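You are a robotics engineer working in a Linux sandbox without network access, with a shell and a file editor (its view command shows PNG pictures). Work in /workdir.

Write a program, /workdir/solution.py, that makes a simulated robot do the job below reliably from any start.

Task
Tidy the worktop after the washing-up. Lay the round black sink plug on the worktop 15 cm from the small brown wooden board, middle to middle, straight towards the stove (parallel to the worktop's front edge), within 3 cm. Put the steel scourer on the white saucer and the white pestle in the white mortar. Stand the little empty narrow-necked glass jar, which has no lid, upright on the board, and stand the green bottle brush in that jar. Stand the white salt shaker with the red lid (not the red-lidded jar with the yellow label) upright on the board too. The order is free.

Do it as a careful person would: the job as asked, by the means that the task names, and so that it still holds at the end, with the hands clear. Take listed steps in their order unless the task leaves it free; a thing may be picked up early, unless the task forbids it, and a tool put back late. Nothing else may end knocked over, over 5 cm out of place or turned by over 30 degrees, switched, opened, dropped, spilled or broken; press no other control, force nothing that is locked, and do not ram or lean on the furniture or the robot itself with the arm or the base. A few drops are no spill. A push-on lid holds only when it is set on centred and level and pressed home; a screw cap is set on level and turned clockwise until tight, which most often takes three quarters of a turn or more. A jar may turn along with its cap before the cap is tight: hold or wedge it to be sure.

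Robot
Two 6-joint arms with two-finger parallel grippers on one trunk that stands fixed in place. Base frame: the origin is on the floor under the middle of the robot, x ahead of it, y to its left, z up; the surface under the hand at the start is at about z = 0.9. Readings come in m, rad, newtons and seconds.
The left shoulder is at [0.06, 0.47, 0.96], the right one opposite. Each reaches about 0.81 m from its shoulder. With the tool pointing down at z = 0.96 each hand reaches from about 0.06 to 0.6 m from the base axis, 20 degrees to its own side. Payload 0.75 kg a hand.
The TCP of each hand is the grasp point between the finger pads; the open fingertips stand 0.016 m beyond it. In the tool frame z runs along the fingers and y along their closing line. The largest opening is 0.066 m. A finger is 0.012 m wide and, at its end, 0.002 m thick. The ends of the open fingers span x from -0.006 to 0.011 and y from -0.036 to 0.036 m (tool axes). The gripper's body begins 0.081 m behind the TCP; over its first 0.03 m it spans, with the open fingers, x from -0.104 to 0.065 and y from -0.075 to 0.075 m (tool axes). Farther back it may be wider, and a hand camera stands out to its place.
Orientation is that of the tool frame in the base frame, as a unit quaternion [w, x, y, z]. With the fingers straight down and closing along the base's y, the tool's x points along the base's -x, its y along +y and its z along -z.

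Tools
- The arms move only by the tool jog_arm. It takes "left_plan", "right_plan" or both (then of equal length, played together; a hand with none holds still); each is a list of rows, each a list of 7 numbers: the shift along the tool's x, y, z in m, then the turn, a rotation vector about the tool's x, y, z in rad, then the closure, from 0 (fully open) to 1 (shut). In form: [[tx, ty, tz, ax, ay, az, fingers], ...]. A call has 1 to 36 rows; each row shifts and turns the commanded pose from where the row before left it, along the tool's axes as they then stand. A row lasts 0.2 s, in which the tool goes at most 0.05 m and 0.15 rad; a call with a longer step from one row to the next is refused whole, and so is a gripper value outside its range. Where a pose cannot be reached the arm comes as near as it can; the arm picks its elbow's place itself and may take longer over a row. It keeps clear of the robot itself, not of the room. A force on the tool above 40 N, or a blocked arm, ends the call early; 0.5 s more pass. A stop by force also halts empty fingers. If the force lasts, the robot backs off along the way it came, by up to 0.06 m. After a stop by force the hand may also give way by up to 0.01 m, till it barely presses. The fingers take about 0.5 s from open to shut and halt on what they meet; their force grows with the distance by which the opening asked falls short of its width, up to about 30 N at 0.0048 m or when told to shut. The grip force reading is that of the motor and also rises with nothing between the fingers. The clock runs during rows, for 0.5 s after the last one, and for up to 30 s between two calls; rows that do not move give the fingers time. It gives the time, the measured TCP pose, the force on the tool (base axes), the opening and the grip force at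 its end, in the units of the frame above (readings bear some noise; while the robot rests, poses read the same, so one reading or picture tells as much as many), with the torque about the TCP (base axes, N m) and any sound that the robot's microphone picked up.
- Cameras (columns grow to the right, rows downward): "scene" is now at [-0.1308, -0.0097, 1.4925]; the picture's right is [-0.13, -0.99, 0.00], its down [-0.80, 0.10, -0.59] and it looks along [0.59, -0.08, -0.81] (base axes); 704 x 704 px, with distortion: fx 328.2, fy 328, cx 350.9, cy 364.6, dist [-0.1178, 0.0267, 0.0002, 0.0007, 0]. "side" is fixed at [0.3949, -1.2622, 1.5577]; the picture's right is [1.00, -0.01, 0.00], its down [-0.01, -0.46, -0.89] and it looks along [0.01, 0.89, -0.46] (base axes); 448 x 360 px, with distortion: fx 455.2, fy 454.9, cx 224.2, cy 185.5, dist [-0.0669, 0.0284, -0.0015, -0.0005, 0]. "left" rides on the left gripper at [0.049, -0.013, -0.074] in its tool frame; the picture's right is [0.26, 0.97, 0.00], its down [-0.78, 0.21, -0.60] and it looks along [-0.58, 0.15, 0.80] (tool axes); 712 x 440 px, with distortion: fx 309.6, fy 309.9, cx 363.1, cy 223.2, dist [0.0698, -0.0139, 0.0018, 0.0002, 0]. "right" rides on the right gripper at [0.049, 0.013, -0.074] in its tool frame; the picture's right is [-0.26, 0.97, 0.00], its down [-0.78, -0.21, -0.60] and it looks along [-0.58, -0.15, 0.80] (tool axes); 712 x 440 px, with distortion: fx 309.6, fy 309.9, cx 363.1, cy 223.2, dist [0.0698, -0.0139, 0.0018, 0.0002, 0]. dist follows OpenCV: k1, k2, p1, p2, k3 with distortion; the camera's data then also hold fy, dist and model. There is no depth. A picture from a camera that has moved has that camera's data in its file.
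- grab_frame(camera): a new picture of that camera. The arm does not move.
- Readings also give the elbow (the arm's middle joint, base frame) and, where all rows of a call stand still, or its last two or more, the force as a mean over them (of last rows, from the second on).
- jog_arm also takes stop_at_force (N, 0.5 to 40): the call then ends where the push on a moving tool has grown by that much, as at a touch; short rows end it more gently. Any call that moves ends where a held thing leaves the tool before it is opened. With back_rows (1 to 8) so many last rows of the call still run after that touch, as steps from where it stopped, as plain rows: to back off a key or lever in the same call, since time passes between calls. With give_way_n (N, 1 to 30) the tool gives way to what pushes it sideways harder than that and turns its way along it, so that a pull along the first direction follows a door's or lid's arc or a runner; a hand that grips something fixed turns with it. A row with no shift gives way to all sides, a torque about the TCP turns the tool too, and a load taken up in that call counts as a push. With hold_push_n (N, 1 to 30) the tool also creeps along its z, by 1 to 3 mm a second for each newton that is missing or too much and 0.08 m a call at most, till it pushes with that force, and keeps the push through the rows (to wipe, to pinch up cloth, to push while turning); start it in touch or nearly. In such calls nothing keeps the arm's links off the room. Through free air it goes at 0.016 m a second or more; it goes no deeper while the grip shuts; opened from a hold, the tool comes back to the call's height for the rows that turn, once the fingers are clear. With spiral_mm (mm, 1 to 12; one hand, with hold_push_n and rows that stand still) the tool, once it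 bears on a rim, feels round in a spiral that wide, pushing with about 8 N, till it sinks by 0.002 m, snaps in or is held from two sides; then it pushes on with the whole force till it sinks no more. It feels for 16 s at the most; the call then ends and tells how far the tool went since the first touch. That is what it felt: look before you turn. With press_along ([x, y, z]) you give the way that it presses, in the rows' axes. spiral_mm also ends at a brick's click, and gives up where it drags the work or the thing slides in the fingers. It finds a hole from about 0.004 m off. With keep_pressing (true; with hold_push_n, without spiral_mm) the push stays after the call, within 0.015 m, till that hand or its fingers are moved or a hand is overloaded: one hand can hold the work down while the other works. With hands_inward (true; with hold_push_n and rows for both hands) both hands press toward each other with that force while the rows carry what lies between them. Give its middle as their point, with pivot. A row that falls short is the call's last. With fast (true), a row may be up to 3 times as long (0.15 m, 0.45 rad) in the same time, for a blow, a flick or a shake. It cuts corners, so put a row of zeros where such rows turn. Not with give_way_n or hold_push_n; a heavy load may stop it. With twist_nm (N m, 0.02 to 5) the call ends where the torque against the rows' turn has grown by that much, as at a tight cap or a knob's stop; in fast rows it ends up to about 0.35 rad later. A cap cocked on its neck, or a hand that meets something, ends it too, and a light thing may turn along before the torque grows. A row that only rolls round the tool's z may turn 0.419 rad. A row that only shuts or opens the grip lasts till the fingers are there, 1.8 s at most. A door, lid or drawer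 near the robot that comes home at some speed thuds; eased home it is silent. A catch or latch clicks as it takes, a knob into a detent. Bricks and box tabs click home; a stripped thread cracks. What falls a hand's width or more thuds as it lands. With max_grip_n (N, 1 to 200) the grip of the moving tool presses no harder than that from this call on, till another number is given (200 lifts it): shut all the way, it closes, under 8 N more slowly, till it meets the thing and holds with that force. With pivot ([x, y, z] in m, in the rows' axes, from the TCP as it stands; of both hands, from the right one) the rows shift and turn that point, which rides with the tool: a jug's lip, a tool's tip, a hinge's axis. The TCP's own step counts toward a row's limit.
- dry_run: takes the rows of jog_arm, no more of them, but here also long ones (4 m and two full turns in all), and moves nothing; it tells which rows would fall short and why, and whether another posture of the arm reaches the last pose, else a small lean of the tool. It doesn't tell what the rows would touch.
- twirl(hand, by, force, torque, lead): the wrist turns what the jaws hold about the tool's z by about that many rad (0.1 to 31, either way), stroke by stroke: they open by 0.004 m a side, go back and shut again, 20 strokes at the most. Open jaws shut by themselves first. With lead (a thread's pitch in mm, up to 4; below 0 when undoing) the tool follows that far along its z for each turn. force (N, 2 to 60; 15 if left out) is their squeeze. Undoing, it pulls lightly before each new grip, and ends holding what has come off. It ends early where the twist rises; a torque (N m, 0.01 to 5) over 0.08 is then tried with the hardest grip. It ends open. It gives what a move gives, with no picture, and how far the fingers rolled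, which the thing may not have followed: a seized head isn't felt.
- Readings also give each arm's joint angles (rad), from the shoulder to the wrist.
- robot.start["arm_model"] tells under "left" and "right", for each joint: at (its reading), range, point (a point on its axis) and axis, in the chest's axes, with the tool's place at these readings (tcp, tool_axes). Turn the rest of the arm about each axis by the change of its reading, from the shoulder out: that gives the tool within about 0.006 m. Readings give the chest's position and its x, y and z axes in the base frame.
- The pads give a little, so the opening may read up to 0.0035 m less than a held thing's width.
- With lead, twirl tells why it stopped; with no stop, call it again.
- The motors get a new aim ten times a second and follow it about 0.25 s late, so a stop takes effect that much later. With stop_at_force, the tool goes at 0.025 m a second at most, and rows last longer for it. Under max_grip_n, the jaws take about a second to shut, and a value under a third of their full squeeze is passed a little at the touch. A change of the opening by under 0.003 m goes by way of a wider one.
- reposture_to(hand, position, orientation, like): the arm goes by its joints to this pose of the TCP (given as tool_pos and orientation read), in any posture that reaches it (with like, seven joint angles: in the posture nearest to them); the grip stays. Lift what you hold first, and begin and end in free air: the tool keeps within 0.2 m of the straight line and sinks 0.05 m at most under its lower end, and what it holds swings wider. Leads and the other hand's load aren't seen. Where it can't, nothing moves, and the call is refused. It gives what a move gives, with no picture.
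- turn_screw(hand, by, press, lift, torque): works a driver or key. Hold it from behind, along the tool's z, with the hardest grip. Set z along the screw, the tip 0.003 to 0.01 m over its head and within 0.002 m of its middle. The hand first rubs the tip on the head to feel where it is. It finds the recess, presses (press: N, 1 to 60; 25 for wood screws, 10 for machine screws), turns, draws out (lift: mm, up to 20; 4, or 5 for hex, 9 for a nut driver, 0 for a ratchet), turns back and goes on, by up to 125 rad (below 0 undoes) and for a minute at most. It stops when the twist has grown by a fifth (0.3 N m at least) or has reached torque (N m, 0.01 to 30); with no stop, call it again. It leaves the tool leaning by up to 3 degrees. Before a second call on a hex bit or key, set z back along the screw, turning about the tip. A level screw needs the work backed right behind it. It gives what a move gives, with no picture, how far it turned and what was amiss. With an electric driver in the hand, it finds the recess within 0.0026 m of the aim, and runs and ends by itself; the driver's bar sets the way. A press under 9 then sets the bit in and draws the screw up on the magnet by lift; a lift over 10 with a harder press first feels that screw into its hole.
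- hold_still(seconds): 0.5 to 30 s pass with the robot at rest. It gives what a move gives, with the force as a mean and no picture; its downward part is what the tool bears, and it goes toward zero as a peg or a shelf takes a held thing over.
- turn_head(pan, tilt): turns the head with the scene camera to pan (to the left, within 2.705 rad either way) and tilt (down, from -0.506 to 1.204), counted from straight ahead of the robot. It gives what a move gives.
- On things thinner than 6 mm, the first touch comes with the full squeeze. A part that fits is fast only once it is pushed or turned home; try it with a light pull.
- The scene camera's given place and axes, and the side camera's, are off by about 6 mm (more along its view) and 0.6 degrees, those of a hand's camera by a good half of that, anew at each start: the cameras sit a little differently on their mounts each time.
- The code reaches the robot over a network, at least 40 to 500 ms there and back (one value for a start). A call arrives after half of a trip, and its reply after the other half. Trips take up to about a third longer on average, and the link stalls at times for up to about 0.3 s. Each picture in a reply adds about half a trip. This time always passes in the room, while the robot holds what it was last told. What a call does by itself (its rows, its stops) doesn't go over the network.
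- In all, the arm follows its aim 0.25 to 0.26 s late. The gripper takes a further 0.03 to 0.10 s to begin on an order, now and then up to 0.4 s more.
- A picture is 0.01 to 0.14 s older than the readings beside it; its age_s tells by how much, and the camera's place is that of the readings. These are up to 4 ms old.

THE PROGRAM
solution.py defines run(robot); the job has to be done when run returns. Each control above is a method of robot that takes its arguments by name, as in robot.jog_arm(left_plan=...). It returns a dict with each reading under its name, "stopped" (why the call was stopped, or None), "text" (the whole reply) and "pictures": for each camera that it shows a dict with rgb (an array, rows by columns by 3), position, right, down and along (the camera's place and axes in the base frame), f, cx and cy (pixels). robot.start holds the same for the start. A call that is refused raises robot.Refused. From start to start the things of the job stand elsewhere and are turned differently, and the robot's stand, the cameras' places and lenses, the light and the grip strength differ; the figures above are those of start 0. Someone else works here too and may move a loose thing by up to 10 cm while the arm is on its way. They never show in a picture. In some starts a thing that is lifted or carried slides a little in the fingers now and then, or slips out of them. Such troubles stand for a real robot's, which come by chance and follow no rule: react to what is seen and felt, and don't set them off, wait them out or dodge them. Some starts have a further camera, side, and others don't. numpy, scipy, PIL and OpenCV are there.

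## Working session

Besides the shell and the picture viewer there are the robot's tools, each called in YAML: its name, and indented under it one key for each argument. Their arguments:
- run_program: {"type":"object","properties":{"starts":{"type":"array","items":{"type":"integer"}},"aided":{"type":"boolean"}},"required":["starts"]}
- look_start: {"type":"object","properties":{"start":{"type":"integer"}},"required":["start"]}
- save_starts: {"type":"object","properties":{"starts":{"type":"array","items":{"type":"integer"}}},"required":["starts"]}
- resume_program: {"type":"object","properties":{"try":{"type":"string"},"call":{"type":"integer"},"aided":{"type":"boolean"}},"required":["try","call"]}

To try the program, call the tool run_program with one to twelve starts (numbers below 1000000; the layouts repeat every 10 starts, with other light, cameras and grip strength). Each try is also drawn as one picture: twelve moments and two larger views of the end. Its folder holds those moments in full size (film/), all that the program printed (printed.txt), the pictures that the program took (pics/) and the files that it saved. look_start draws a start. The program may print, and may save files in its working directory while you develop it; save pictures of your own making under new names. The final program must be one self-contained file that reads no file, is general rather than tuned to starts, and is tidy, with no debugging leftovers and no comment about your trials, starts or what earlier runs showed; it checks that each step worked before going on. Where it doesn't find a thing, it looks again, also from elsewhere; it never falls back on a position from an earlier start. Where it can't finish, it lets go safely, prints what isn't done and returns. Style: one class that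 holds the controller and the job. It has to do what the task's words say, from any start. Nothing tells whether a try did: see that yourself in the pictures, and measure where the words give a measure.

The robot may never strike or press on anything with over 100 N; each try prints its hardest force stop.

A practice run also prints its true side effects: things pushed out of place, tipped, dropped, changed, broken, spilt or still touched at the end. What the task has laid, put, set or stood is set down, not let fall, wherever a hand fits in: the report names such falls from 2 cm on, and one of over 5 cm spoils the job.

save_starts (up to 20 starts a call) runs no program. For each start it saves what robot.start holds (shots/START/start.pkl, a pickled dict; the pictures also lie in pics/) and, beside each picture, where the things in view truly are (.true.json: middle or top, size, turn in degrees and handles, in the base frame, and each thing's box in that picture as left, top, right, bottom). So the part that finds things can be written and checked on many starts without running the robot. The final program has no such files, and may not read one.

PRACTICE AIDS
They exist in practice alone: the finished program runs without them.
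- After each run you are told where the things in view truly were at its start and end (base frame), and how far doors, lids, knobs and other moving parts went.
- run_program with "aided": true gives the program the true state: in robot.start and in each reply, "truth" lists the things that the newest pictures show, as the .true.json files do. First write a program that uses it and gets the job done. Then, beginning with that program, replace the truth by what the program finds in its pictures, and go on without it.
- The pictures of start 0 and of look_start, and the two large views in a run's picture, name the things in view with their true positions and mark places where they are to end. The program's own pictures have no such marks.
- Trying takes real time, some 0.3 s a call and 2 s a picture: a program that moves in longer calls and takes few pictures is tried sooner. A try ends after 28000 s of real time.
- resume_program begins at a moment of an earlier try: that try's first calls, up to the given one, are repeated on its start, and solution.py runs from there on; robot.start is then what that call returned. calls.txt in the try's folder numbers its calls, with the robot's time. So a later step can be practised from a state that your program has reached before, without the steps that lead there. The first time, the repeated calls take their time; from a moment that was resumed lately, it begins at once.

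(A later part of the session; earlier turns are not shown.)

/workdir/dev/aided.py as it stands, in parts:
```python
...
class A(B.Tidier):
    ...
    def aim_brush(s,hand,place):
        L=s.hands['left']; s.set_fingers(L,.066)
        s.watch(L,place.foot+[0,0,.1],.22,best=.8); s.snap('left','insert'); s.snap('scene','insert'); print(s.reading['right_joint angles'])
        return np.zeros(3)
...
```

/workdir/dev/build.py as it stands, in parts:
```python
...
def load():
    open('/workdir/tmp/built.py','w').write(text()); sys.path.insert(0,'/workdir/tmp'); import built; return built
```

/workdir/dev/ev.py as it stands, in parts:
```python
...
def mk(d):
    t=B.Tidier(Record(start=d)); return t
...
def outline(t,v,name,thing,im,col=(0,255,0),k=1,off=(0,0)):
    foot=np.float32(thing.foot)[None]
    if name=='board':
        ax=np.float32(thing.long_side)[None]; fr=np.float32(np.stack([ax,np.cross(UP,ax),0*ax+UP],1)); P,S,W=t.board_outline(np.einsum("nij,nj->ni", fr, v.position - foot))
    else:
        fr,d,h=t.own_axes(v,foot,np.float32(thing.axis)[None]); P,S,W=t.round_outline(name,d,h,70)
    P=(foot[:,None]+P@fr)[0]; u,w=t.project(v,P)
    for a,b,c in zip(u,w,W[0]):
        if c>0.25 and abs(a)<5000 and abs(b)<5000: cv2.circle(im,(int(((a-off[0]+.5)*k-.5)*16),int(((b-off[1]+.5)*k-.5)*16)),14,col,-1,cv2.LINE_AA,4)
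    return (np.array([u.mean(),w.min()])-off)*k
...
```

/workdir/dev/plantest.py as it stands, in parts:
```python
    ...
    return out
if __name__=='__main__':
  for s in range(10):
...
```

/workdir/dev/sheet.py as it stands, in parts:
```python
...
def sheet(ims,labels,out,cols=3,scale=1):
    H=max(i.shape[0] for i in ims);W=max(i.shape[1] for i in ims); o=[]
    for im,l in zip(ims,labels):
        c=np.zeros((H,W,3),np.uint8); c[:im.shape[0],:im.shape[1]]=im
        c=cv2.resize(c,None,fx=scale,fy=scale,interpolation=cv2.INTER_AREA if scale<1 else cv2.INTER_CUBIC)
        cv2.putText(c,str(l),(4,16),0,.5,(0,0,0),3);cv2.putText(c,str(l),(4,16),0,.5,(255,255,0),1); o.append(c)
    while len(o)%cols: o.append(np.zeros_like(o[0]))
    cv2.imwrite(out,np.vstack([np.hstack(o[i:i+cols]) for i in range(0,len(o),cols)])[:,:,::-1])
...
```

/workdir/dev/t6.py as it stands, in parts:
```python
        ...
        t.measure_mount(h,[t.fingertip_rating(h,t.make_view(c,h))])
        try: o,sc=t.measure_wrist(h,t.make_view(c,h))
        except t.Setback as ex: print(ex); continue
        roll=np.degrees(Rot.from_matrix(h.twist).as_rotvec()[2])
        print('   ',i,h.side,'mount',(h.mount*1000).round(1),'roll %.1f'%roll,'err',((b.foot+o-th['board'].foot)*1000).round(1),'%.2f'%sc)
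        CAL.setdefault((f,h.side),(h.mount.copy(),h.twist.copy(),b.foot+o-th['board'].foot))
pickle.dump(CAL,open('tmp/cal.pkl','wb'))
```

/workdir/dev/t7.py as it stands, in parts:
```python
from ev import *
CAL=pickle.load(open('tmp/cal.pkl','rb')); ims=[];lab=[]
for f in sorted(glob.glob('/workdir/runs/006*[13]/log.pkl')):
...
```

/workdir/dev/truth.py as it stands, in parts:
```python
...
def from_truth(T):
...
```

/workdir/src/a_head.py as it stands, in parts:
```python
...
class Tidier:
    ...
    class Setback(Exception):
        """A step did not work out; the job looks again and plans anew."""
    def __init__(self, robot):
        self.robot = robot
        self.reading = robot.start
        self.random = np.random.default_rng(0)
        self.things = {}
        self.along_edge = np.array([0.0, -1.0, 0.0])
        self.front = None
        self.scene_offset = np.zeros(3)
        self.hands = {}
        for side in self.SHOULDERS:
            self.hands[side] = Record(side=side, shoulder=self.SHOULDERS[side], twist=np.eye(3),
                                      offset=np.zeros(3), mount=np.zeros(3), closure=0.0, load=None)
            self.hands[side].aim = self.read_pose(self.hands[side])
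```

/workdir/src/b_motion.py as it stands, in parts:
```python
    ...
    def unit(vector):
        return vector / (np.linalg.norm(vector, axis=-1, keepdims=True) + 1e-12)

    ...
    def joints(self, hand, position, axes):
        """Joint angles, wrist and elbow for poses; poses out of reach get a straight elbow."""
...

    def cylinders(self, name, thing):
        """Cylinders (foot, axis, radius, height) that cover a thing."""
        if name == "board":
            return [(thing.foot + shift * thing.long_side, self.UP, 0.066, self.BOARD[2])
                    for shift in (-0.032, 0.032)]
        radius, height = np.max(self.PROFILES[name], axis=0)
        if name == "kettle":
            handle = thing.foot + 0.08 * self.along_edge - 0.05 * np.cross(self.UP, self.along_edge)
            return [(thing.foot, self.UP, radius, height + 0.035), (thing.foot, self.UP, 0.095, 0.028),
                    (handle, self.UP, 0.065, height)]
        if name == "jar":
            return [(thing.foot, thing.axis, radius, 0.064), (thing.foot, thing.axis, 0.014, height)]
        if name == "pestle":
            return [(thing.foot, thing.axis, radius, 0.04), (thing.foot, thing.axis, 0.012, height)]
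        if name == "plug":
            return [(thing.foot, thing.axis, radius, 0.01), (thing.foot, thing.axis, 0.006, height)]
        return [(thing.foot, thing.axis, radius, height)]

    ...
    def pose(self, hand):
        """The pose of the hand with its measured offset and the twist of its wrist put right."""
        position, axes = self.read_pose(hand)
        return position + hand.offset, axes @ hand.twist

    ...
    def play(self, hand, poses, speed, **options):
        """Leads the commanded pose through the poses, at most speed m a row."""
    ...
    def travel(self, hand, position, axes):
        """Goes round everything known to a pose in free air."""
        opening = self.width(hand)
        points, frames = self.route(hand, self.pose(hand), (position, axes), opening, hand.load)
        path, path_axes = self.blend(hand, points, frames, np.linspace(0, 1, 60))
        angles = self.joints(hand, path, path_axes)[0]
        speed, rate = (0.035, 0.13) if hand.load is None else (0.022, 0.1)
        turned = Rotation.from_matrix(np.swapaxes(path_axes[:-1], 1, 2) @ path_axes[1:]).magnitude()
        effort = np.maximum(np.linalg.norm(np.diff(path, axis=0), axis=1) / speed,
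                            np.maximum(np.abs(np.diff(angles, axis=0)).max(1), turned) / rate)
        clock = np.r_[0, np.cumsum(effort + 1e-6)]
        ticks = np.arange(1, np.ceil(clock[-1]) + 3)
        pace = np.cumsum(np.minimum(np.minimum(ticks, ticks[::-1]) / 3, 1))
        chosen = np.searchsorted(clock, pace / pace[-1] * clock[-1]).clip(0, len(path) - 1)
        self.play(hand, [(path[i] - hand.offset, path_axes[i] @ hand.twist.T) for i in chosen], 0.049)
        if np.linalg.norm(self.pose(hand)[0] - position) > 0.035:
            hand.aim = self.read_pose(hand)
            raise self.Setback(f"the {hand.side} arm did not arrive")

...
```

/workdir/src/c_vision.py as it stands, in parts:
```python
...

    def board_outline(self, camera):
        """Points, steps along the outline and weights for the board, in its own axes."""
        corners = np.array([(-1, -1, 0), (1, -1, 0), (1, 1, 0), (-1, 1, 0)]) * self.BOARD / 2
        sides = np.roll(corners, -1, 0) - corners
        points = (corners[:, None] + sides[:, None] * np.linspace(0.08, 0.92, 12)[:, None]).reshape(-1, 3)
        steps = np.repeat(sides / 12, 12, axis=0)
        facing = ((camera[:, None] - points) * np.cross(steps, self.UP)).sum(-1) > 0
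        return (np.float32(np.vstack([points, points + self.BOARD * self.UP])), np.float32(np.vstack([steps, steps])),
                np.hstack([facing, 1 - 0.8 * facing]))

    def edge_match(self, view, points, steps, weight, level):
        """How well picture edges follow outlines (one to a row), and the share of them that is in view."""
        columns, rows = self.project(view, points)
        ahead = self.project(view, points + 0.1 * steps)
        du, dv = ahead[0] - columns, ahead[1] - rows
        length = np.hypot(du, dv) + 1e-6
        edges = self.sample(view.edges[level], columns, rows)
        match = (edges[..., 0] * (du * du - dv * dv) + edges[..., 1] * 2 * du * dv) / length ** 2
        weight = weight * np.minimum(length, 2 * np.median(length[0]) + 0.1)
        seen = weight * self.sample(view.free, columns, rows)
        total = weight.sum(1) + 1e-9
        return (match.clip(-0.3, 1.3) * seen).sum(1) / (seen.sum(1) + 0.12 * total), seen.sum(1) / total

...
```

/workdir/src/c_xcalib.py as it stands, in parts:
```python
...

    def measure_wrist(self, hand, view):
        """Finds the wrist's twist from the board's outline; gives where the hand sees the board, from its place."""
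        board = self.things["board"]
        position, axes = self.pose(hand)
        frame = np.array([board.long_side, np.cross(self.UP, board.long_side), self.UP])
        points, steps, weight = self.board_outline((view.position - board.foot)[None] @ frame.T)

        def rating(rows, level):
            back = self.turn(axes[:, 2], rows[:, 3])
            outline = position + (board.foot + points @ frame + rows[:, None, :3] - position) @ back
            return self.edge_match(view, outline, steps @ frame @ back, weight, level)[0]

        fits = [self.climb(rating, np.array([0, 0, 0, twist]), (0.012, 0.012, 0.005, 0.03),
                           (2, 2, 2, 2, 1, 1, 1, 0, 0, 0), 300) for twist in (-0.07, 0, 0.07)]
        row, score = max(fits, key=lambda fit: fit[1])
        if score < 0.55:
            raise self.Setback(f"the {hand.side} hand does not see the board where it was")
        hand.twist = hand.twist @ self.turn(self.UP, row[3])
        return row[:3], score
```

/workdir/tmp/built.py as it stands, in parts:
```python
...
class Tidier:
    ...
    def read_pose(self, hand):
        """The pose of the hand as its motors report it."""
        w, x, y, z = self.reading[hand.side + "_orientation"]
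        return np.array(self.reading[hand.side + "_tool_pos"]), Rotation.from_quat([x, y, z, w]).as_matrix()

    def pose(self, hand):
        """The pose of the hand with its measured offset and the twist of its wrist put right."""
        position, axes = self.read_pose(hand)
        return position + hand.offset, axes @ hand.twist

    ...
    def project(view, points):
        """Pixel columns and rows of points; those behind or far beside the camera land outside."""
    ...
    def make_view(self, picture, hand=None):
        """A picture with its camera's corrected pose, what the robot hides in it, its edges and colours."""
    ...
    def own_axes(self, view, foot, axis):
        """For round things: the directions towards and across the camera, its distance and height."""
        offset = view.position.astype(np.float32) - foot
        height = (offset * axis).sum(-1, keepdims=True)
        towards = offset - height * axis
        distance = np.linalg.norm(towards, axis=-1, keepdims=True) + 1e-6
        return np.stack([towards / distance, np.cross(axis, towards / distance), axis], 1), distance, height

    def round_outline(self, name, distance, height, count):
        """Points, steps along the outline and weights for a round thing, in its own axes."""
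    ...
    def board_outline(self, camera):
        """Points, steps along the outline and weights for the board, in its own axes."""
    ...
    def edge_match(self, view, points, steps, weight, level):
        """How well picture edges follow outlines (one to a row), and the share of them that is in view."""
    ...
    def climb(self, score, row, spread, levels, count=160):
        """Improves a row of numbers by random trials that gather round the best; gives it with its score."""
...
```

View /workdir/tmp/s.png

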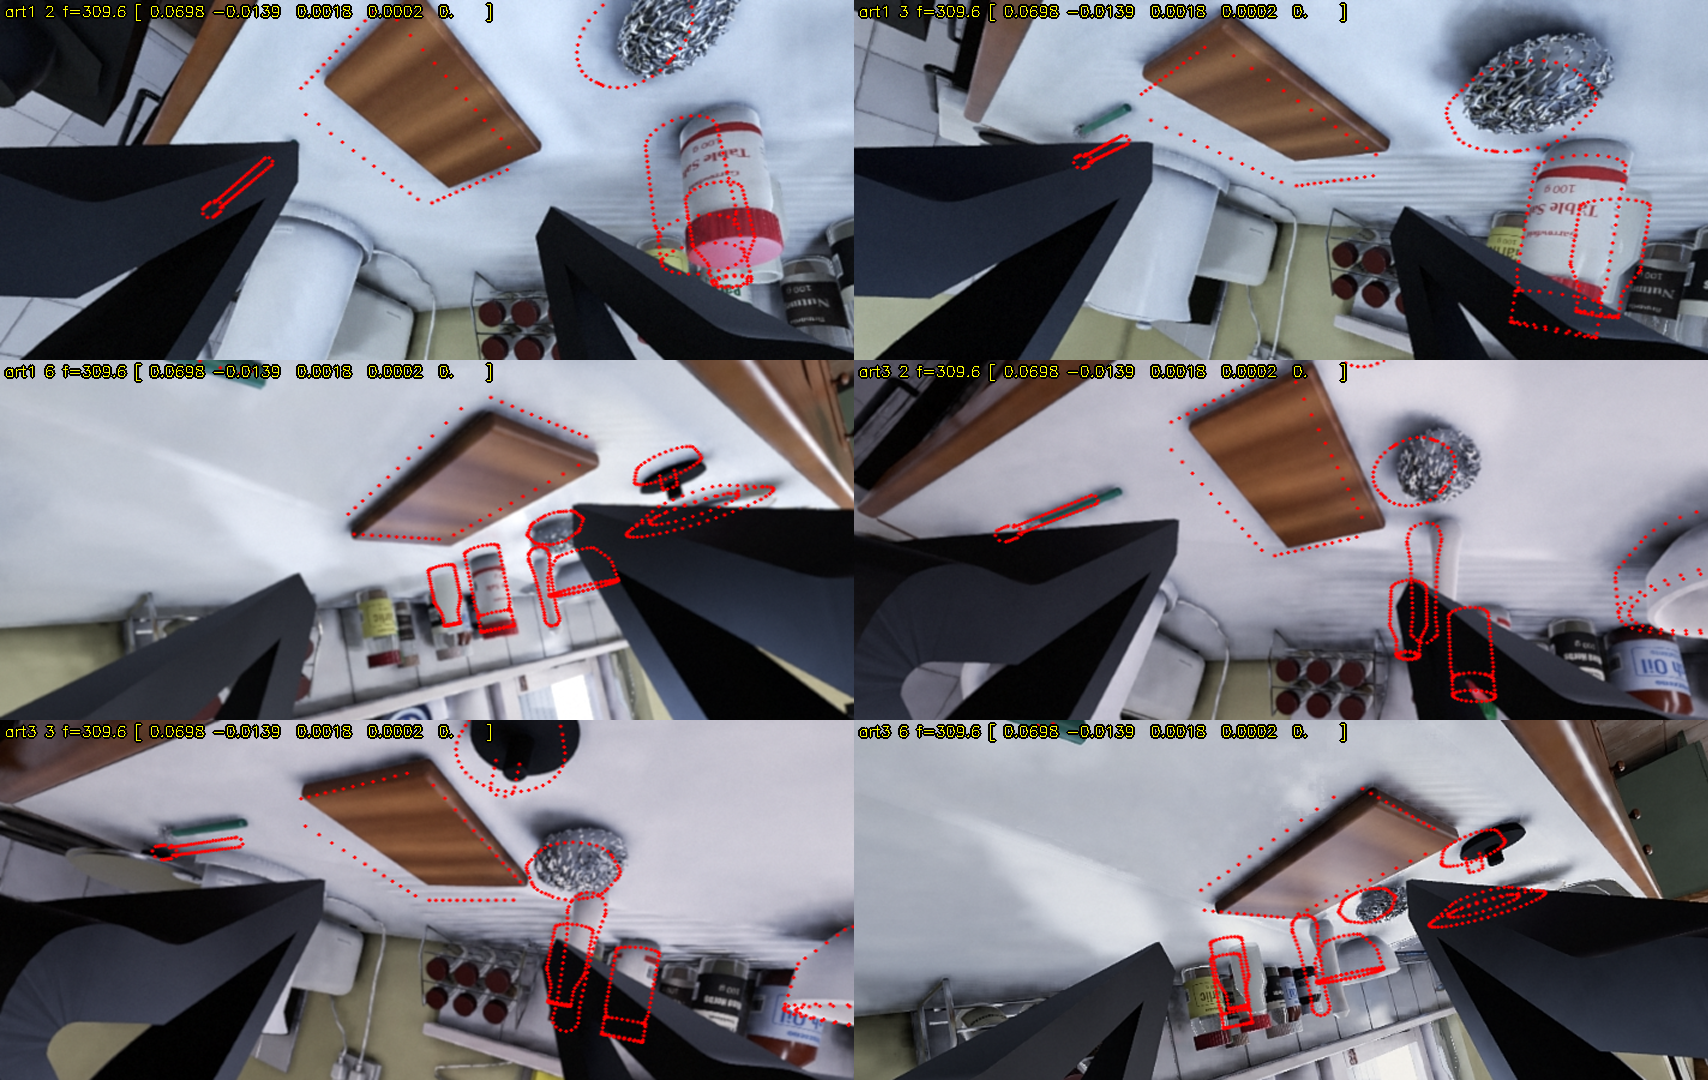

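```bash
cd /workdir && cat > dev/t8.py <<'E'
from ev import *
CAL=pickle.load(open('tmp/cal.pkl','rb')); ims=[];lab=[]; OUT={}
def model(t,v,th,names):
    Ps=[];Ss=[];Ws=[]
    for name in names:
        if name not in th: continue
        thing=th[name]; foot=np.float32(thing.foot)[None]
        if name=='board':
            ax=np.float32(thing.long_side)[None]; fr=np.float32(np.stack([ax,np.cross(UP,ax),0*ax+UP],1)); P,S,W=t.board_outline(np.einsum("nij,nj->ni", fr, v.position - foot))
        else:
            fr,d,h=t.own_axes(v,foot,np.float32(thing.axis)[None]); P,S,W=t.round_outline(name,d,h,30)
        Ps.append((foot[:,None]+P@fr)[0]); Ss.append((S@fr)[0]); Ws.append(W[0]*(.5 if name in('jar','pestle') else 1))
    P,S,W=map(np.concatenate,(Ps,Ss,Ws)); u,w=t.project(v,P); k=(W>0)&(u>-20)&(u<730)&(w>-20)&(w<460)
    return P[k],S[k],W[k]
def fit6(t,v,h,th,names,tries=4):
    p,R=t.pose(h); P,S,W=model(t,v,th,names)
    def rating(rows,l):
        back=Rot.from_rotvec(rows[:,3:]@R.T).as_matrix()
        return t.edge_match(v,np.float32(p+(P-rows[:,None,:3]-p)@back),np.float32(S@back),W[None],l)[0]
    return max([t.climb(rating,np.zeros(6),(.008,.008,.008,.025,.025,.04),(2,2,2,2,2,2,1,1,1,1,0,0,0,0),400) for _ in range(tries)],key=lambda f:f[1])
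if __name__=='__main__':
  for f in sorted(glob.glob('/workdir/runs/00[56]*/log.pkl')):
    L=pickle.load(open(f,'rb')); t=mk(L[0][1]); th,fr=from_truth(L[1][3]); print(f[-16:-8])
    for i in range(2,8):
        e=L[i]; t.reading=e[2]; c=e[1]
        h=min(t.hands.values(),key=lambda h:np.linalg.norm(t.read_pose(h)[0]-c['position'])); h.mount,_,_=CAL[f,h.side]; h.twist=np.eye(3)
        v=t.make_view(c,h)
        r,sc=fit6(t,v,h,th,['board','plug','shaker','brush','mortar','saucer','jar','pestle'])
        print('  ',i,h.side[0],'pos',(r[:3]*1000).round(),'rot',np.degrees(r[3:]).round(1),'%.2f'%sc,np.round(e[2][h.side+'_joint angles'],1))
E
time python3 dev/t8.py
```

```text
5_start0
   2 l pos [17. 16. 18.] rot [ 5.8 -0.2  0.1] 0.65 [ 1.1  0.3  0.   1.2 -0.   1.1  0. ]
   3 l pos [17. 15.  7.] rot [ 3.8 -1.7 -0.7] 0.71 [ 1.1  0.2  0.   1.8 -0.   0.3  0. ]
   4 l pos [ 1. -5.  4.] rot [ 1.1 -0.8 -2.1] 0.61 [ 0.8  0.4  0.   0.8 -0.   1.3 -0. ]
   5 r pos [-2. -0.  0.] rot [-2.6  2.8  5.3] 0.66 [ 0.7 -0.7  0.   2.   0.   1.3 -0. ]
   6 r pos [-5. -1. -2.] rot [-1.1  1.5  6.5] 0.65 [ 0.6 -1.1  0.   2.7  0.   0.7 -0.1]
   7 r pos [ 8. -2.  1.] rot [-3.3  4.   5.3] 0.67 [ 0.6  0.   0.   1.3  0.   1.4 -0.1]
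6_start1
   2 l pos [-4.  5.  7.] rot [ 4.  -3.8 -2.2] 0.55 [ 1.   0.   0.   1.4 -0.   1.2  0. ]
   3 l pos [-5.  4.  5.] rot [ 0.4 -4.4 -4.6] 0.62 [ 1.  -0.2  0.   2.2 -0.   0.3 -0. ]
   4 l pos [-3. -4.  4.] rot [ 2.7 -3.2 -2.9] 0.68 [ 0.7  0.2  0.   1.   0.   1.4 -0. ]
   5 r pos [-3.  1.  4.] rot [ 1.4  1.6 -0.5] 0.72 [ 0.9 -0.4  0.   1.8 -0.   1.2  0. ]
   6 r pos [-6. -2.  1.] rot [ 1.2  1.3 -0.6] 0.64 [ 0.9 -0.7  0.   2.5 -0.   0.4  0. ]
   7 r pos [ 4.  1. -6.] rot [0.  0.8 0.3] 0.52 [ 0.8  0.1  0.   1.2 -0.   1.2  0. ]
_start19
   2 l pos [ 3. 12.  0.] rot [-2.4 -1.  -0.4] 0.48 [ 1.1 -0.1  0.   1.6  0.   1.2 -0. ]
   3 l pos [-6.  1. -0.] rot [-0.3  0.2  1.6] 0.50 [ 1.1 -0.4  0.   2.3  0.   0.3  0.1]
   4 l pos [ 4. -2. -2.] rot [-3.6  0.5 -1.7] 0.70 [0.7 0.1 0.  1.1 0.  1.4 0.1]
   5 r pos [-8.  3. 15.] rot [1.6 0.2 1.9] 0.69 [ 1.  -0.4  0.   1.8 -0.   1.2  0. ]
   6 r pos [-10.   3.   7.] rot [ 0.6 -0.6  1.3] 0.66 [ 1.  -0.7  0.   2.6 -0.   0.4 -0. ]
   7 r pos [-2.  4.  5.] rot [ 1.2 -0.3  2.4] 0.54 [ 0.8  0.2  0.   1.1 -0.   1.2 -0. ]
6_start3
   2 l pos [-9.  6.  6.] rot [ 3.5 -2.9 -1.3] 0.70 [ 0.8 -0.4  0.   1.8  0.   1.2  0. ]
   3 l pos [-4.  1.  8.] rot [ 0.6 -1.8 -2.9] 0.55 [ 0.8 -0.6  0.   2.5  0.   0.4 -0. ]
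   4 l pos [-4. -4.  4.] rot [ 2.1 -2.1 -1.4] 0.62 [ 0.4 -0.   0.   1.3  0.   1.4 -0. ]
   5 r pos [-5. -1.  8.] rot [-2.4  1.7  2.2] 0.72 [ 1.   0.2  0.   1.2 -0.   1.3  0. ]
   6 r pos [ 2. -8.  3.] rot [0.8 1.3 4.6] 0.63 [ 1.  -0.   0.   2.  -0.   0.3  0. ]
   7 r pos [ 5. -5.  3.] rot [-2.6  1.5  3.7] 0.59 [ 0.9  0.5  0.   0.9 -0.   0.9 -0. ]
6_start7
   2 l pos [4. 8. 4.] rot [ 1.1 -1.2  3.2] 0.68 [ 0.9 -0.3  0.   1.7 -0.   1.2  0. ]
   3 l pos [-1. -1.  3.] rot [-0.3 -0.8  2.7] 0.58 [ 0.9 -0.6  0.   2.5  0.   0.3  0. ]
   4 l pos [-1. -1.  0.] rot [-0.5 -1.   2.8] 0.65 [0.5 0.1 0.  1.2 0.  1.4 0.1]
   5 r pos [-5.  4. 14.] rot [-1.5 -1.   0.4] 0.69 [ 1.  -0.1  0.   1.5 -0.   1.2  0. ]
   6 r pos [-8. -1. 10.] rot [-0.3 -1.8  1.5] 0.65 [ 1.  -0.3  0.   2.3 -0.   0.3  0. ]
   7 r pos [1. 1. 9.] rot [-1.8 -1.4  0.4] 0.59 [ 0.8  0.5  0.   0.8 -0.   1.1 -0. ]
real	0m12.562s
user	0m13.013s
sys	0m0.362s
```

```bash
cd /workdir && cat > dev/t9.py <<'E'
from t8 import *
for f in sorted(glob.glob('/workdir/runs/00[56]*t[01]/log.pkl')):
    L=pickle.load(open(f,'rb')); t=mk(L[0][1]); th,fr=from_truth(L[1][3])
    for i in (2,3,4,5):
        e=L[i]; t.reading=e[2]; c=e[1]
        h=min(t.hands.values(),key=lambda h:np.linalg.norm(t.read_pose(h)[0]-c['position'])); h.mount,_,_=CAL[f,h.side]; h.twist=np.eye(3); h.offset=np.zeros(3)
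        v=t.make_view(c,h)
        r,sc=fit6(t,v,h,th,['board','plug','shaker','brush','mortar','saucer','jar','pestle'],10)
        h.offset=r[:3]; h.twist=Rot.from_rotvec(r[3:]).as_matrix(); v=t.make_view(c,h); im=cv2.resize(c['rgb'],None,fx=1.3,fy=1.3,interpolation=cv2.INTER_CUBIC)
        for n in th:
            if n not in('kettle','spice jar'): outline(t,v,n,th[n],im,(255,0,0),1.3)
        ims.append(im[:290]); lab.append(f'{f[-12:-8]} {i} {(r[:3]*1000).round()} {np.degrees(r[3:]).round(1)} {sc:.2f}')
sheet(ims,lab,'tmp/s.png',2,1)
E
python3 dev/t9.py
```

```text
(no output)
```

View /workdir/tmp/s.png

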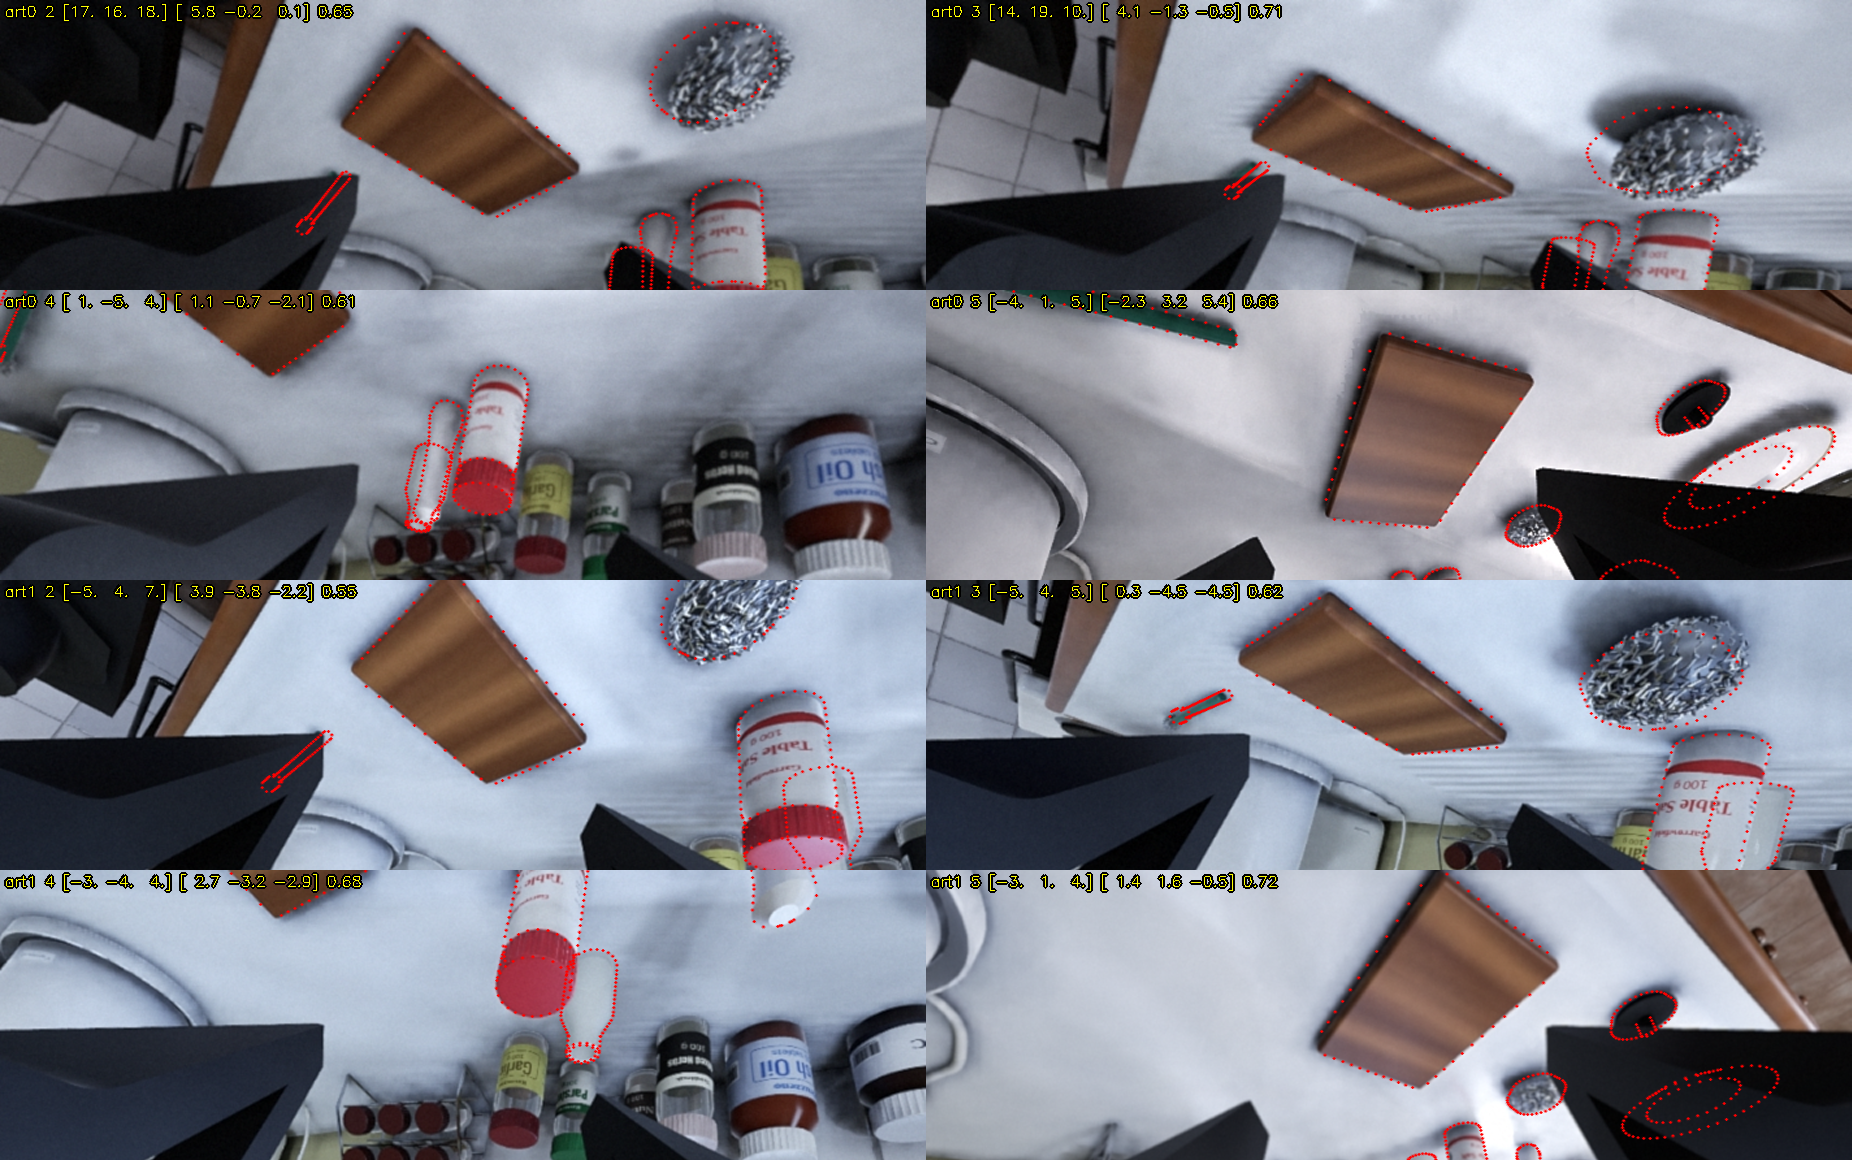

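```bash
cd /workdir && cat > dev/t10.py <<'E'
from t8 import *
from scipy.optimize import least_squares
def board_pts(t,v,b,ins,dz):
    fr=np.array([b.long_side,np.cross(UP,b.long_side),UP]); half=t.BOARD[:2]/2-ins
    C=np.array([(-1,-1,0),(1,-1,0),(1,1,0),(-1,1,0)])*np.r_[half,0]; sd=np.roll(C,-1,0)-C
    P=(C[:,None]+sd[:,None]*np.linspace(.08,.92,12)[:,None]).reshape(-1,3); S=np.repeat(sd/12,12,0)
    facing=(((v.position-b.foot)@fr.T-P)*np.cross(S,UP)).sum(1)>0
    P[:,2]=np.where(facing,dz,.012-dz); return b.foot+P@fr,S@fr
def fitall(t,v,h,th,names,ins,dz,tries=4,x0=np.zeros(6),sp=1):
    p,R=t.pose(h); P,S=board_pts(t,v,th['board'],ins,dz); W=np.ones(len(P))
    if names:
        a,b,c=model(t,v,th,names); P,S,W=np.vstack([P,a]),np.vstack([S,b]),np.r_[W,c]
    def rating(rows,l):
        back=Rot.from_rotvec(rows[:,3:]@R.T).as_matrix()
        return t.edge_match(v,np.float32(p+(P-rows[:,None,:3]-p)@back),np.float32(S@back),W[None],l)[0]-.012*((rows/(.006,.006,.006,.04,.04,.06))**2).sum(1)*(l>0)
    return max([t.climb(rating,x0,sp*np.array((.006,.006,.006,.03,.03,.04)),(2,2,2,2,2,1,1,1,1,1,0,0,0,0,0),400) for _ in range(tries)],key=lambda f:f[1])
if __name__=='__main__':
  for f in sorted(glob.glob('/workdir/runs/00[56]*/log.pkl')):
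    L=pickle.load(open(f,'rb')); t=mk(L[0][1]); th,fr=from_truth(L[1][3]); print(f[-16:-8])
    for i in (2,3,5,6):
        e=L[i]; t.reading=e[2]; c=e[1]
        h=min(t.hands.values(),key=lambda h:np.linalg.norm(t.read_pose(h)[0]-c['position'])); h.mount,_,_=CAL[f,h.side]; h.twist=np.eye(3)
        v=t.make_view(c,h); s=f'  {i} {h.side[0]}'
        for names,ins in((['plug','shaker','brush','mortar','saucer','jar','pestle'],.001),([],0),([],.001),([],.002)):
            r,sc=fitall(t,v,h,th,names,ins,ins)
            s+=' |%4.0f%4.0f%4.0f %5.1f%5.1f%5.1f %.2f'%(*(r[:3]*1000),*np.degrees(r[3:]),sc)
        print(s)
E
time python3 dev/t10.py
```

```text
5_start0
  2 l |  -3   4   3   1.4 -2.3 -0.7 0.80 |  -5  12  12   1.7 -1.9 -1.3 1.09 |  -5   4   7   1.0 -1.9 -1.3 1.09 |  -3  -4   6   0.7 -1.1 -1.2 1.09
  3 l |  -0   3   4   0.3 -1.8 -1.5 0.78 |   7   7   1   1.1 -2.8 -2.4 0.98 |  -9   9  11  -0.4 -1.1 -1.9 1.03 | -10   1  10  -0.9 -0.5 -1.7 1.04
  5 r |  -1  -3  -4  -2.8  2.2  5.2 0.82 |  -9   0  -3  -1.6  1.5  4.9 1.07 |  -5   5  -7  -1.3  1.8  4.9 1.07 |  -4 -11   0  -3.6  2.3  5.1 1.14
  6 r |   2  -2  -6  -1.7  1.1  6.5 0.71 |  -5  -4  -2  -1.5  1.3  6.1 1.06 |   2   4  -7  -1.1  1.2  6.1 1.07 |   8  10 -10  -0.8  1.2  6.2 1.04
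6_start1
  2 l |  -7  -2   6   2.7 -3.4 -2.8 0.74 | -13   4  13   2.4 -3.7 -3.3 1.13 | -12  -4   6   1.7 -3.6 -3.1 1.13 | -11 -11   4   1.1 -2.9 -3.2 1.13
  3 l |  -4  -1   8  -0.2 -3.3 -4.6 0.75 |  -9  10  14  -0.0 -3.3 -4.8 1.13 |  -6   0  10  -0.5 -3.0 -4.8 1.13 |  -2  -8   7  -0.7 -2.9 -4.8 1.13
  5 r |  -2   3  -2   1.6  1.1 -0.5 0.79 |  -5  -2   2   1.2  0.8 -0.6 1.02 |  -2   3  -3   1.6  1.0 -0.7 1.01 |   3 -17   0  -1.4  0.5 -0.1 1.06
  6 r |  -2  -1  -3   0.8  1.0 -0.6 0.66 |  -5  -6  -0   0.4  0.9 -0.9 0.92 |   1   3  -6   0.7  0.8 -1.0 0.91 |  -4 -23  -6  -1.3 -0.2 -0.1 1.06
_start19
  2 l |   3   0  -2  -3.5  0.1 -0.8 0.57 |  -0  11   6  -3.1 -0.3 -0.9 1.05 |   2   3   4  -3.5  0.5 -0.7 1.06 |   2  -4  -2  -4.2  0.6 -0.8 1.06
  3 l |  -4  -2  -3  -0.8  0.3  1.5 0.64 |  -1   8  -3   0.2 -0.4  0.8 0.97 |  -8   0  -1  -1.2  0.2  0.8 1.01 |  -4  -7  -1  -1.5  1.0  1.0 1.00
  5 r |  -2   7   3   1.6 -0.6  1.9 0.77 | -13   3  11   2.5 -0.8  1.5 1.05 | -10  10   7   2.8 -0.3  1.3 1.05 |   3 -15   4  -1.4 -1.7  2.2 1.06
  6 r |  -5   2   4   0.2 -0.8  1.3 0.70 |  -9  -1   5   0.3 -1.1  0.8 0.86 | -14   7   5   1.6 -0.7  0.7 0.86 |  -6 -22   3  -1.9 -2.0  1.7 1.06
6_start3
  2 l |  -8  -1   4   2.5 -2.3 -1.5 0.85 | -13   1  15   2.2 -1.6 -1.7 1.10 | -10  -4   7   1.8 -1.9 -1.7 1.10 |  -6  -9   1   1.5 -1.8 -1.5 1.10
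  3 l |  -4   1   8   0.7 -1.4 -3.1 0.62 | -14  10  11   0.6 -2.2 -3.1 1.10 |  -7   3   8   0.4 -1.9 -2.9 1.11 |   0  -4   4   0.3 -1.8 -3.0 1.11
  5 r |  -4   3   2  -2.2  1.3  2.3 0.77 |  -7  -2   6  -2.4  1.0  1.9 1.06 |  -6   5   1  -1.7  1.3  1.9 1.05 |   2 -19   2  -5.1  0.1  2.4 1.10
  6 r |   6  -7  -2   0.3  0.8  4.7 0.73 |  -9 -17  -1   1.3 -0.3  4.9 0.89 |  -3  -9  -1   1.1  0.5  4.7 0.96 |   1  -0  -4   1.5  0.8  4.6 0.98
6_start7
  2 l |  -1   2   3   0.0 -0.9  3.1 0.78 |  -7   6   8  -0.4 -1.1  2.9 1.10 |  -5   1   4  -0.6 -0.9  2.9 1.11 |  -3  -7  -1  -1.4 -0.5  3.1 1.11
  3 l |  -2  -1   2  -0.5 -0.7  3.1 0.70 | -10  10   6  -0.2 -0.9  2.8 1.11 |  -5   1   3  -0.6 -0.8  2.9 1.11 |   1  -7  -1  -0.9 -0.6  3.0 1.11
  5 r |  -5   7   8  -1.2 -1.5  0.5 0.72 |  -9   2   9  -1.1 -2.1  0.1 1.00 | -13  11   9   0.4 -1.2 -0.1 1.02 |  -0 -15   5  -3.9 -3.1  0.8 1.10
  6 r |  -4  -2   6  -0.7 -2.2  1.3 0.74 |  -7  -1   6  -0.4 -2.6  0.7 0.89 | -10 -12   9  -1.1 -2.5  0.6 0.90 |  -5 -24   4  -2.5 -3.3  1.5 1.09
real	0m17.142s
user	0m17.307s
sys	0m0.371s
```

```bash
cd /workdir
python3 - <<'E'
p='src/b_motion.py'; s=open(p).read()
s=s.replace('''        """The pose of the hand with its measured offset and the twist of its wrist put right."""
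        position, axes = self.read_pose(hand)
        return position + hand.offset, axes @ hand.twist''','''        """The pose of the hand with the measured errors of its wrist's joints put right."""
        position, axes = self.read_pose(hand)
        return position, self.twist(hand, position, axes, hand.wrist_errors) @ axes''')
s=s.replace('''        self.play(hand, [(path[i] - hand.offset, path_axes[i] @ hand.twist.T) for i in chosen], 0.049)''','''        path_axes = self.twist(hand, path, path_axes, -hand.wrist_errors) @ path_axes
        self.play(hand, [(path[i], path_axes[i]) for i in chosen], 0.049)''')
s=s.replace('''    def cylinders(''','''    def twist(self, hand, position, axes, changes):
        """How the tool turns in the base frame when the wrist's three joints change a little."""
        angles, wrist, elbow = self.joints(hand, position, axes)
        hinge = np.sin(angles[..., 5:]) * axes[..., 0] + np.cos(angles[..., 5:]) * axes[..., 1]
        return Rotation.from_rotvec(changes @ np.stack([self.unit(wrist - elbow), hinge, axes[..., 2]], -2)).as_matrix()

    def cylinders(''')
open(p,'w').write(s)
p='src/a_head.py'; s=open(p).read()
s=s.replace('''twist=np.eye(3),
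                                      offset=np.zeros(3), mount''','''wrist_errors=np.zeros(3),
                                      mount''')
open(p,'w').write(s)
p='src/c_vision.py'; s=open(p).read()
a=s.index('    def board_outline'); b=s.index('    def edge_match')
s=s[:a]+'''    def board_outline(self, camera):
        """Points, steps along the outline and weights for the board with its rounded edges, in its own axes."""
        corners = np.array([(-1, -1, 0), (1, -1, 0), (1, 1, 0), (-1, 1, 0)]) * (self.BOARD / 2 - 0.001)
        sides = np.roll(corners, -1, 0) - corners
        points = (corners[:, None] + sides[:, None] * np.linspace(0.08, 0.92, 12)[:, None]).reshape(-1, 3)
        steps = np.repeat(sides / 12, 12, axis=0)
        facing = ((camera[:, None] - points) * np.cross(steps, self.UP)).sum(-1) > 0
        points = points + np.where(facing, 0.001, self.BOARD[2] - 0.001)[..., None] * self.UP
        return np.float32(points), np.float32(steps), np.ones(facing.shape)

'''+s[b:]
open(p,'w').write(s)
p='src/c_xcalib.py'; s=open(p).read()
a=s.index('    def measure_wrist')
s=s[:a]+'''    def measure_wrist(self, hand, view):
        """Finds the errors of the wrist's joints by the board; gives how far from its place the hand sees it."""
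        board = self.things["board"]
        position, axes = self.pose(hand)
        frame = np.array([board.long_side, np.cross(self.UP, board.long_side), self.UP])
        points, steps, weight = self.board_outline((view.position - board.foot)[None] @ frame.T)
        spread = np.array([0.012, 0.012, 0.004, 0.04, 0.04, 0.04])

        def rating(rows, level):
            back = self.twist(hand, position, axes, rows[:, 3:])
            outline = position + (board.foot + points @ frame + rows[:, None, :3] - position) @ back
            return (self.edge_match(view, np.float32(outline), np.float32(steps @ frame @ back), weight, level)[0]
                    - 0.012 * ((rows / spread) ** 2).sum(1))

        fits = [self.climb(rating, np.zeros(6), 0.8 * spread, (2,) * 5 + (1,) * 5 + (0,) * 5, 400) for _ in range(4)]
        row, score = max(fits, key=lambda fit: fit[1])
        if score < 0.55:
            raise self.Setback(f"the {hand.side} hand does not see the board where it was")
        hand.wrist_errors = hand.wrist_errors + row[3:]
        return row[:3]

'''
open(p,'w').write(s)
s=open('dev/t6.py').read()
s=s.replace("h.twist=np.eye(3)","h.wrist_errors=np.zeros(3)").replace("o,sc=t.measure","o=t.measure").replace("roll=np.degrees(Rot.from_matrix(h.twist).as_rotvec()[2])","roll=np.degrees(h.wrist_errors).round(1)").replace("'roll %.1f'%roll","roll").replace(",'%.2f'%sc","").replace("h.twist.copy()","h.wrist_errors.copy()")
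open('dev/t6.py','w').write(s)
E
python3 dev/t6.py
```

```text
004_start5 scene err [17.6591  4.9531 -0.    ] yaw -0.1
005_start0 scene err [ 5.0914  4.2931 -0.    ] yaw 0.4
    2 left mount [-0.9 -3.9 -0.8] [-0.7 -2.3 -1.3] err [ 7.5 -3.  -4.5]
    3 left mount [-1.3 -3.7 -0.3] [ 0.6 -1.5 -2.5] err [ 7.9 -6.6 -7.5]
    5 right mount [-0.8  0.6  5.6] [4.1 1.7 3.7] err [ 8.4 17.2 -2.8]
    6 right mount [-0.7  0.8  5.9] [2.4 1.7 4. ] err [-2.4 -0.4  4.4]
006_start1 scene err [-0.8689  1.4753 -0.    ] yaw -0.1
    2 left mount [-2.9  4.5 -1.5] [-1.8 -3.8 -2.4] err [12.4  3.8 -5.3]
    3 left mount [-3.2  4.2 -1.2] [-0.9 -3.4 -3.7] err [ 3.3 -1.5 -8.1]
    5 right mount [-6.  -1.5  8.1] [ 1.6 -0.1 -0.6] err [ 0.8 22.  -2.4]
    6 right mount [-5.7 -1.2  8.4] [ 2.8 -0.1 -2.2] err [11.2 31.5  0.9]
006_start19 scene err [ 0.8595 -1.4087 -0.    ] yaw 0.7
    2 left mount [ 5.6 -3.2 -4.9] [ 3.9  0.2 -2.8] err [-0.2 -3.2 -2.7]
    3 left mount [ 5.8 -3.4 -4.8] [ 1.7  0.7 -0.7] err [ 5.6 -2.9 -1.4]
    5 right mount [-3.6  2.6  1.2] [-2.5 -0.7  1.5] err [ 7.6 -7.2 -4.6]
    6 right mount [-3.8  3.   1.4] [ 0.4 -1.7  0.9] err [12.1 10.4 -3.6]
006_start3 scene err [-4.7264  0.6487 -0.    ] yaw 0.4
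    2 left mount [ 1.6 -0.5 -6.4] [-1.9 -2.2 -1.4] err [10.3  4.3 -4.5]
    3 left mount [ 1.  -1.2 -5.8] [-1.1 -2.3 -2.2] err [ 6.3 -2.5 -4.5]
    5 right mount [-0.2  2.4  1.1] [2.  1.2 0.9] err [ 4.5 -3.6 -0.6]
    6 right mount [-0.7  2.2  1. ] [0.7 0.6 3.1] err [-1.1 15.2 -0.1]
006_start7 scene err [-4.6772  2.3005 -0.    ] yaw 0.8
    2 left mount [-0.8 -1.3  1.7] [ 1.1 -1.2  1.9] err [ 6.5  0.9 -1.5]
    3 left mount [-1.2 -1.4  1.9] [ 2.1 -1.   0.5] err [ 5.2 -0.1 -1.4]
    5 right mount [1.2 0.1 1.4] [-0.1 -2.2 -0.5] err [12.7 -7.8 -4.4]
    6 right mount [0.3 0.7 1.3] [ 1.4 -3.3 -0.6] err [10.7  8.4 -2.4]
```

```bash
cd /workdir && python3 - <<'E'
p='src/c_vision.py'; s=open(p).read()
s=s.replace('''        points = points + np.where(facing, 0.001, self.BOARD[2] - 0.001)[..., None] * self.UP
        return np.float32(points), np.float32(steps), np.ones(facing.shape)
''','''        points = np.vstack([points + level * self.UP for level in (0.001, self.BOARD[2] - 0.001)])
        return np.float32(points), np.float32(np.vstack([steps, steps])), np.hstack([facing, 1 - 0.4 * facing])
''')
open(p,'w').write(s)
E
python3 dev/t6.py; cat > dev/t11.py <<'E'
from ev import *
ims=[];lab=[]
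for r in ('005_start0','006_start1','006_start3'):
    L=pickle.load(open(f'/workdir/runs/{r}/log.pkl','rb'))
    for i in (2,5): ims.append(L[i][1]['rgb'][:200,240:540]); lab.append(f'{r}:{i}')
sheet(ims,lab,'/workdir/tmp/s.png',3,2)
E
python3 dev/t11.py
```

```text
004_start5 scene err [17.6818  4.8435 -0.    ] yaw 0.0
005_start0 scene err [ 5.4682  4.8372 -0.    ] yaw 0.5
    2 left mount [-0.9 -3.9 -0.8] [-0.7 -2.7 -1.6] err [ 8.5 -4.1 -2.7]
    3 left mount [-1.3 -3.7 -0.3] [-0.  -2.  -2.2] err [ 3.  -4.  -3.9]
    5 right mount [-0.8  0.6  5.6] [3.3 2.5 3.9] err [0.2 5.3 1.7]
    6 right mount [-0.7  0.8  5.9] [2.9 1.9 3.8] err [-0.6  5.7  1.7]
006_start1 scene err [-0.5455  1.6891 -0.    ] yaw -0.3
    2 left mount [-2.9  4.5 -1.5] [-1.9 -3.6 -2.2] err [12.1  3.9 -6.1]
    3 left mount [-3.2  4.2 -1.2] [-1.3 -3.6 -3.3] err [ 2.9 -1.8 -7.2]
    5 right mount [-6.  -1.5  8.1] [0.1 0.9 0.1] err [-1.6  5.8 -0.3]
    6 right mount [-5.7 -1.2  8.4] [ 0.1  1.1 -0.4] err [1.1 7.9 1.1]
006_start19 scene err [ 1.7493 -1.0192 -0.    ] yaw 0.5
    2 left mount [ 5.6 -3.2 -4.9] [ 3.5 -0.  -2.7] err [-1.1 -5.3 -1.7]
    3 left mount [ 5.8 -3.4 -4.8] [ 1.7  0.4 -0.8] err [ 5.7 -3.3 -0.1]
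    5 right mount [-3.6  2.6  1.2] [-1.1 -1.5  2. ] err [ 6.   2.4 -4.3]
    6 right mount [-3.8  3.   1.4] [ 1.4 -1.3 -0.2] err [ 3.2  3.7 -2.8]
006_start3 scene err [-4.0442  0.1035 -0.    ] yaw 0.8
    2 left mount [ 1.6 -0.5 -6.4] [-1.6 -2.3 -1.8] err [11.4  5.8 -3.9]
    3 left mount [ 1.  -1.2 -5.8] [-0.6 -2.5 -3. ] err [ 7.  -1.8 -3.6]
    5 right mount [-0.2  2.4  1.1] [3.6 0.7 0.7] err [ 0.9  6.8 -1.4]
    6 right mount [-0.7  2.2  1. ] [1.6 0.7 2.5] err [-8.2 12.   1.3]
006_start7 scene err [-4.8191  2.2267 -0.    ] yaw 0.8
    2 left mount [-0.8 -1.3  1.7] [ 1.1 -0.8  1.7] err [ 6.2  2.1 -3. ]
    3 left mount [-1.2 -1.4  1.9] [ 2.1 -0.9  0.4] err [ 5.4 -1.  -1.7]
    5 right mount [1.2 0.1 1.4] [ 1.5 -2.6 -0.8] err [ 8.4  1.4 -6. ]
    6 right mount [0.3 0.7 1.3] [ 2.2 -2.4 -1.3] err [ 3.1  3.4 -4.3]
```

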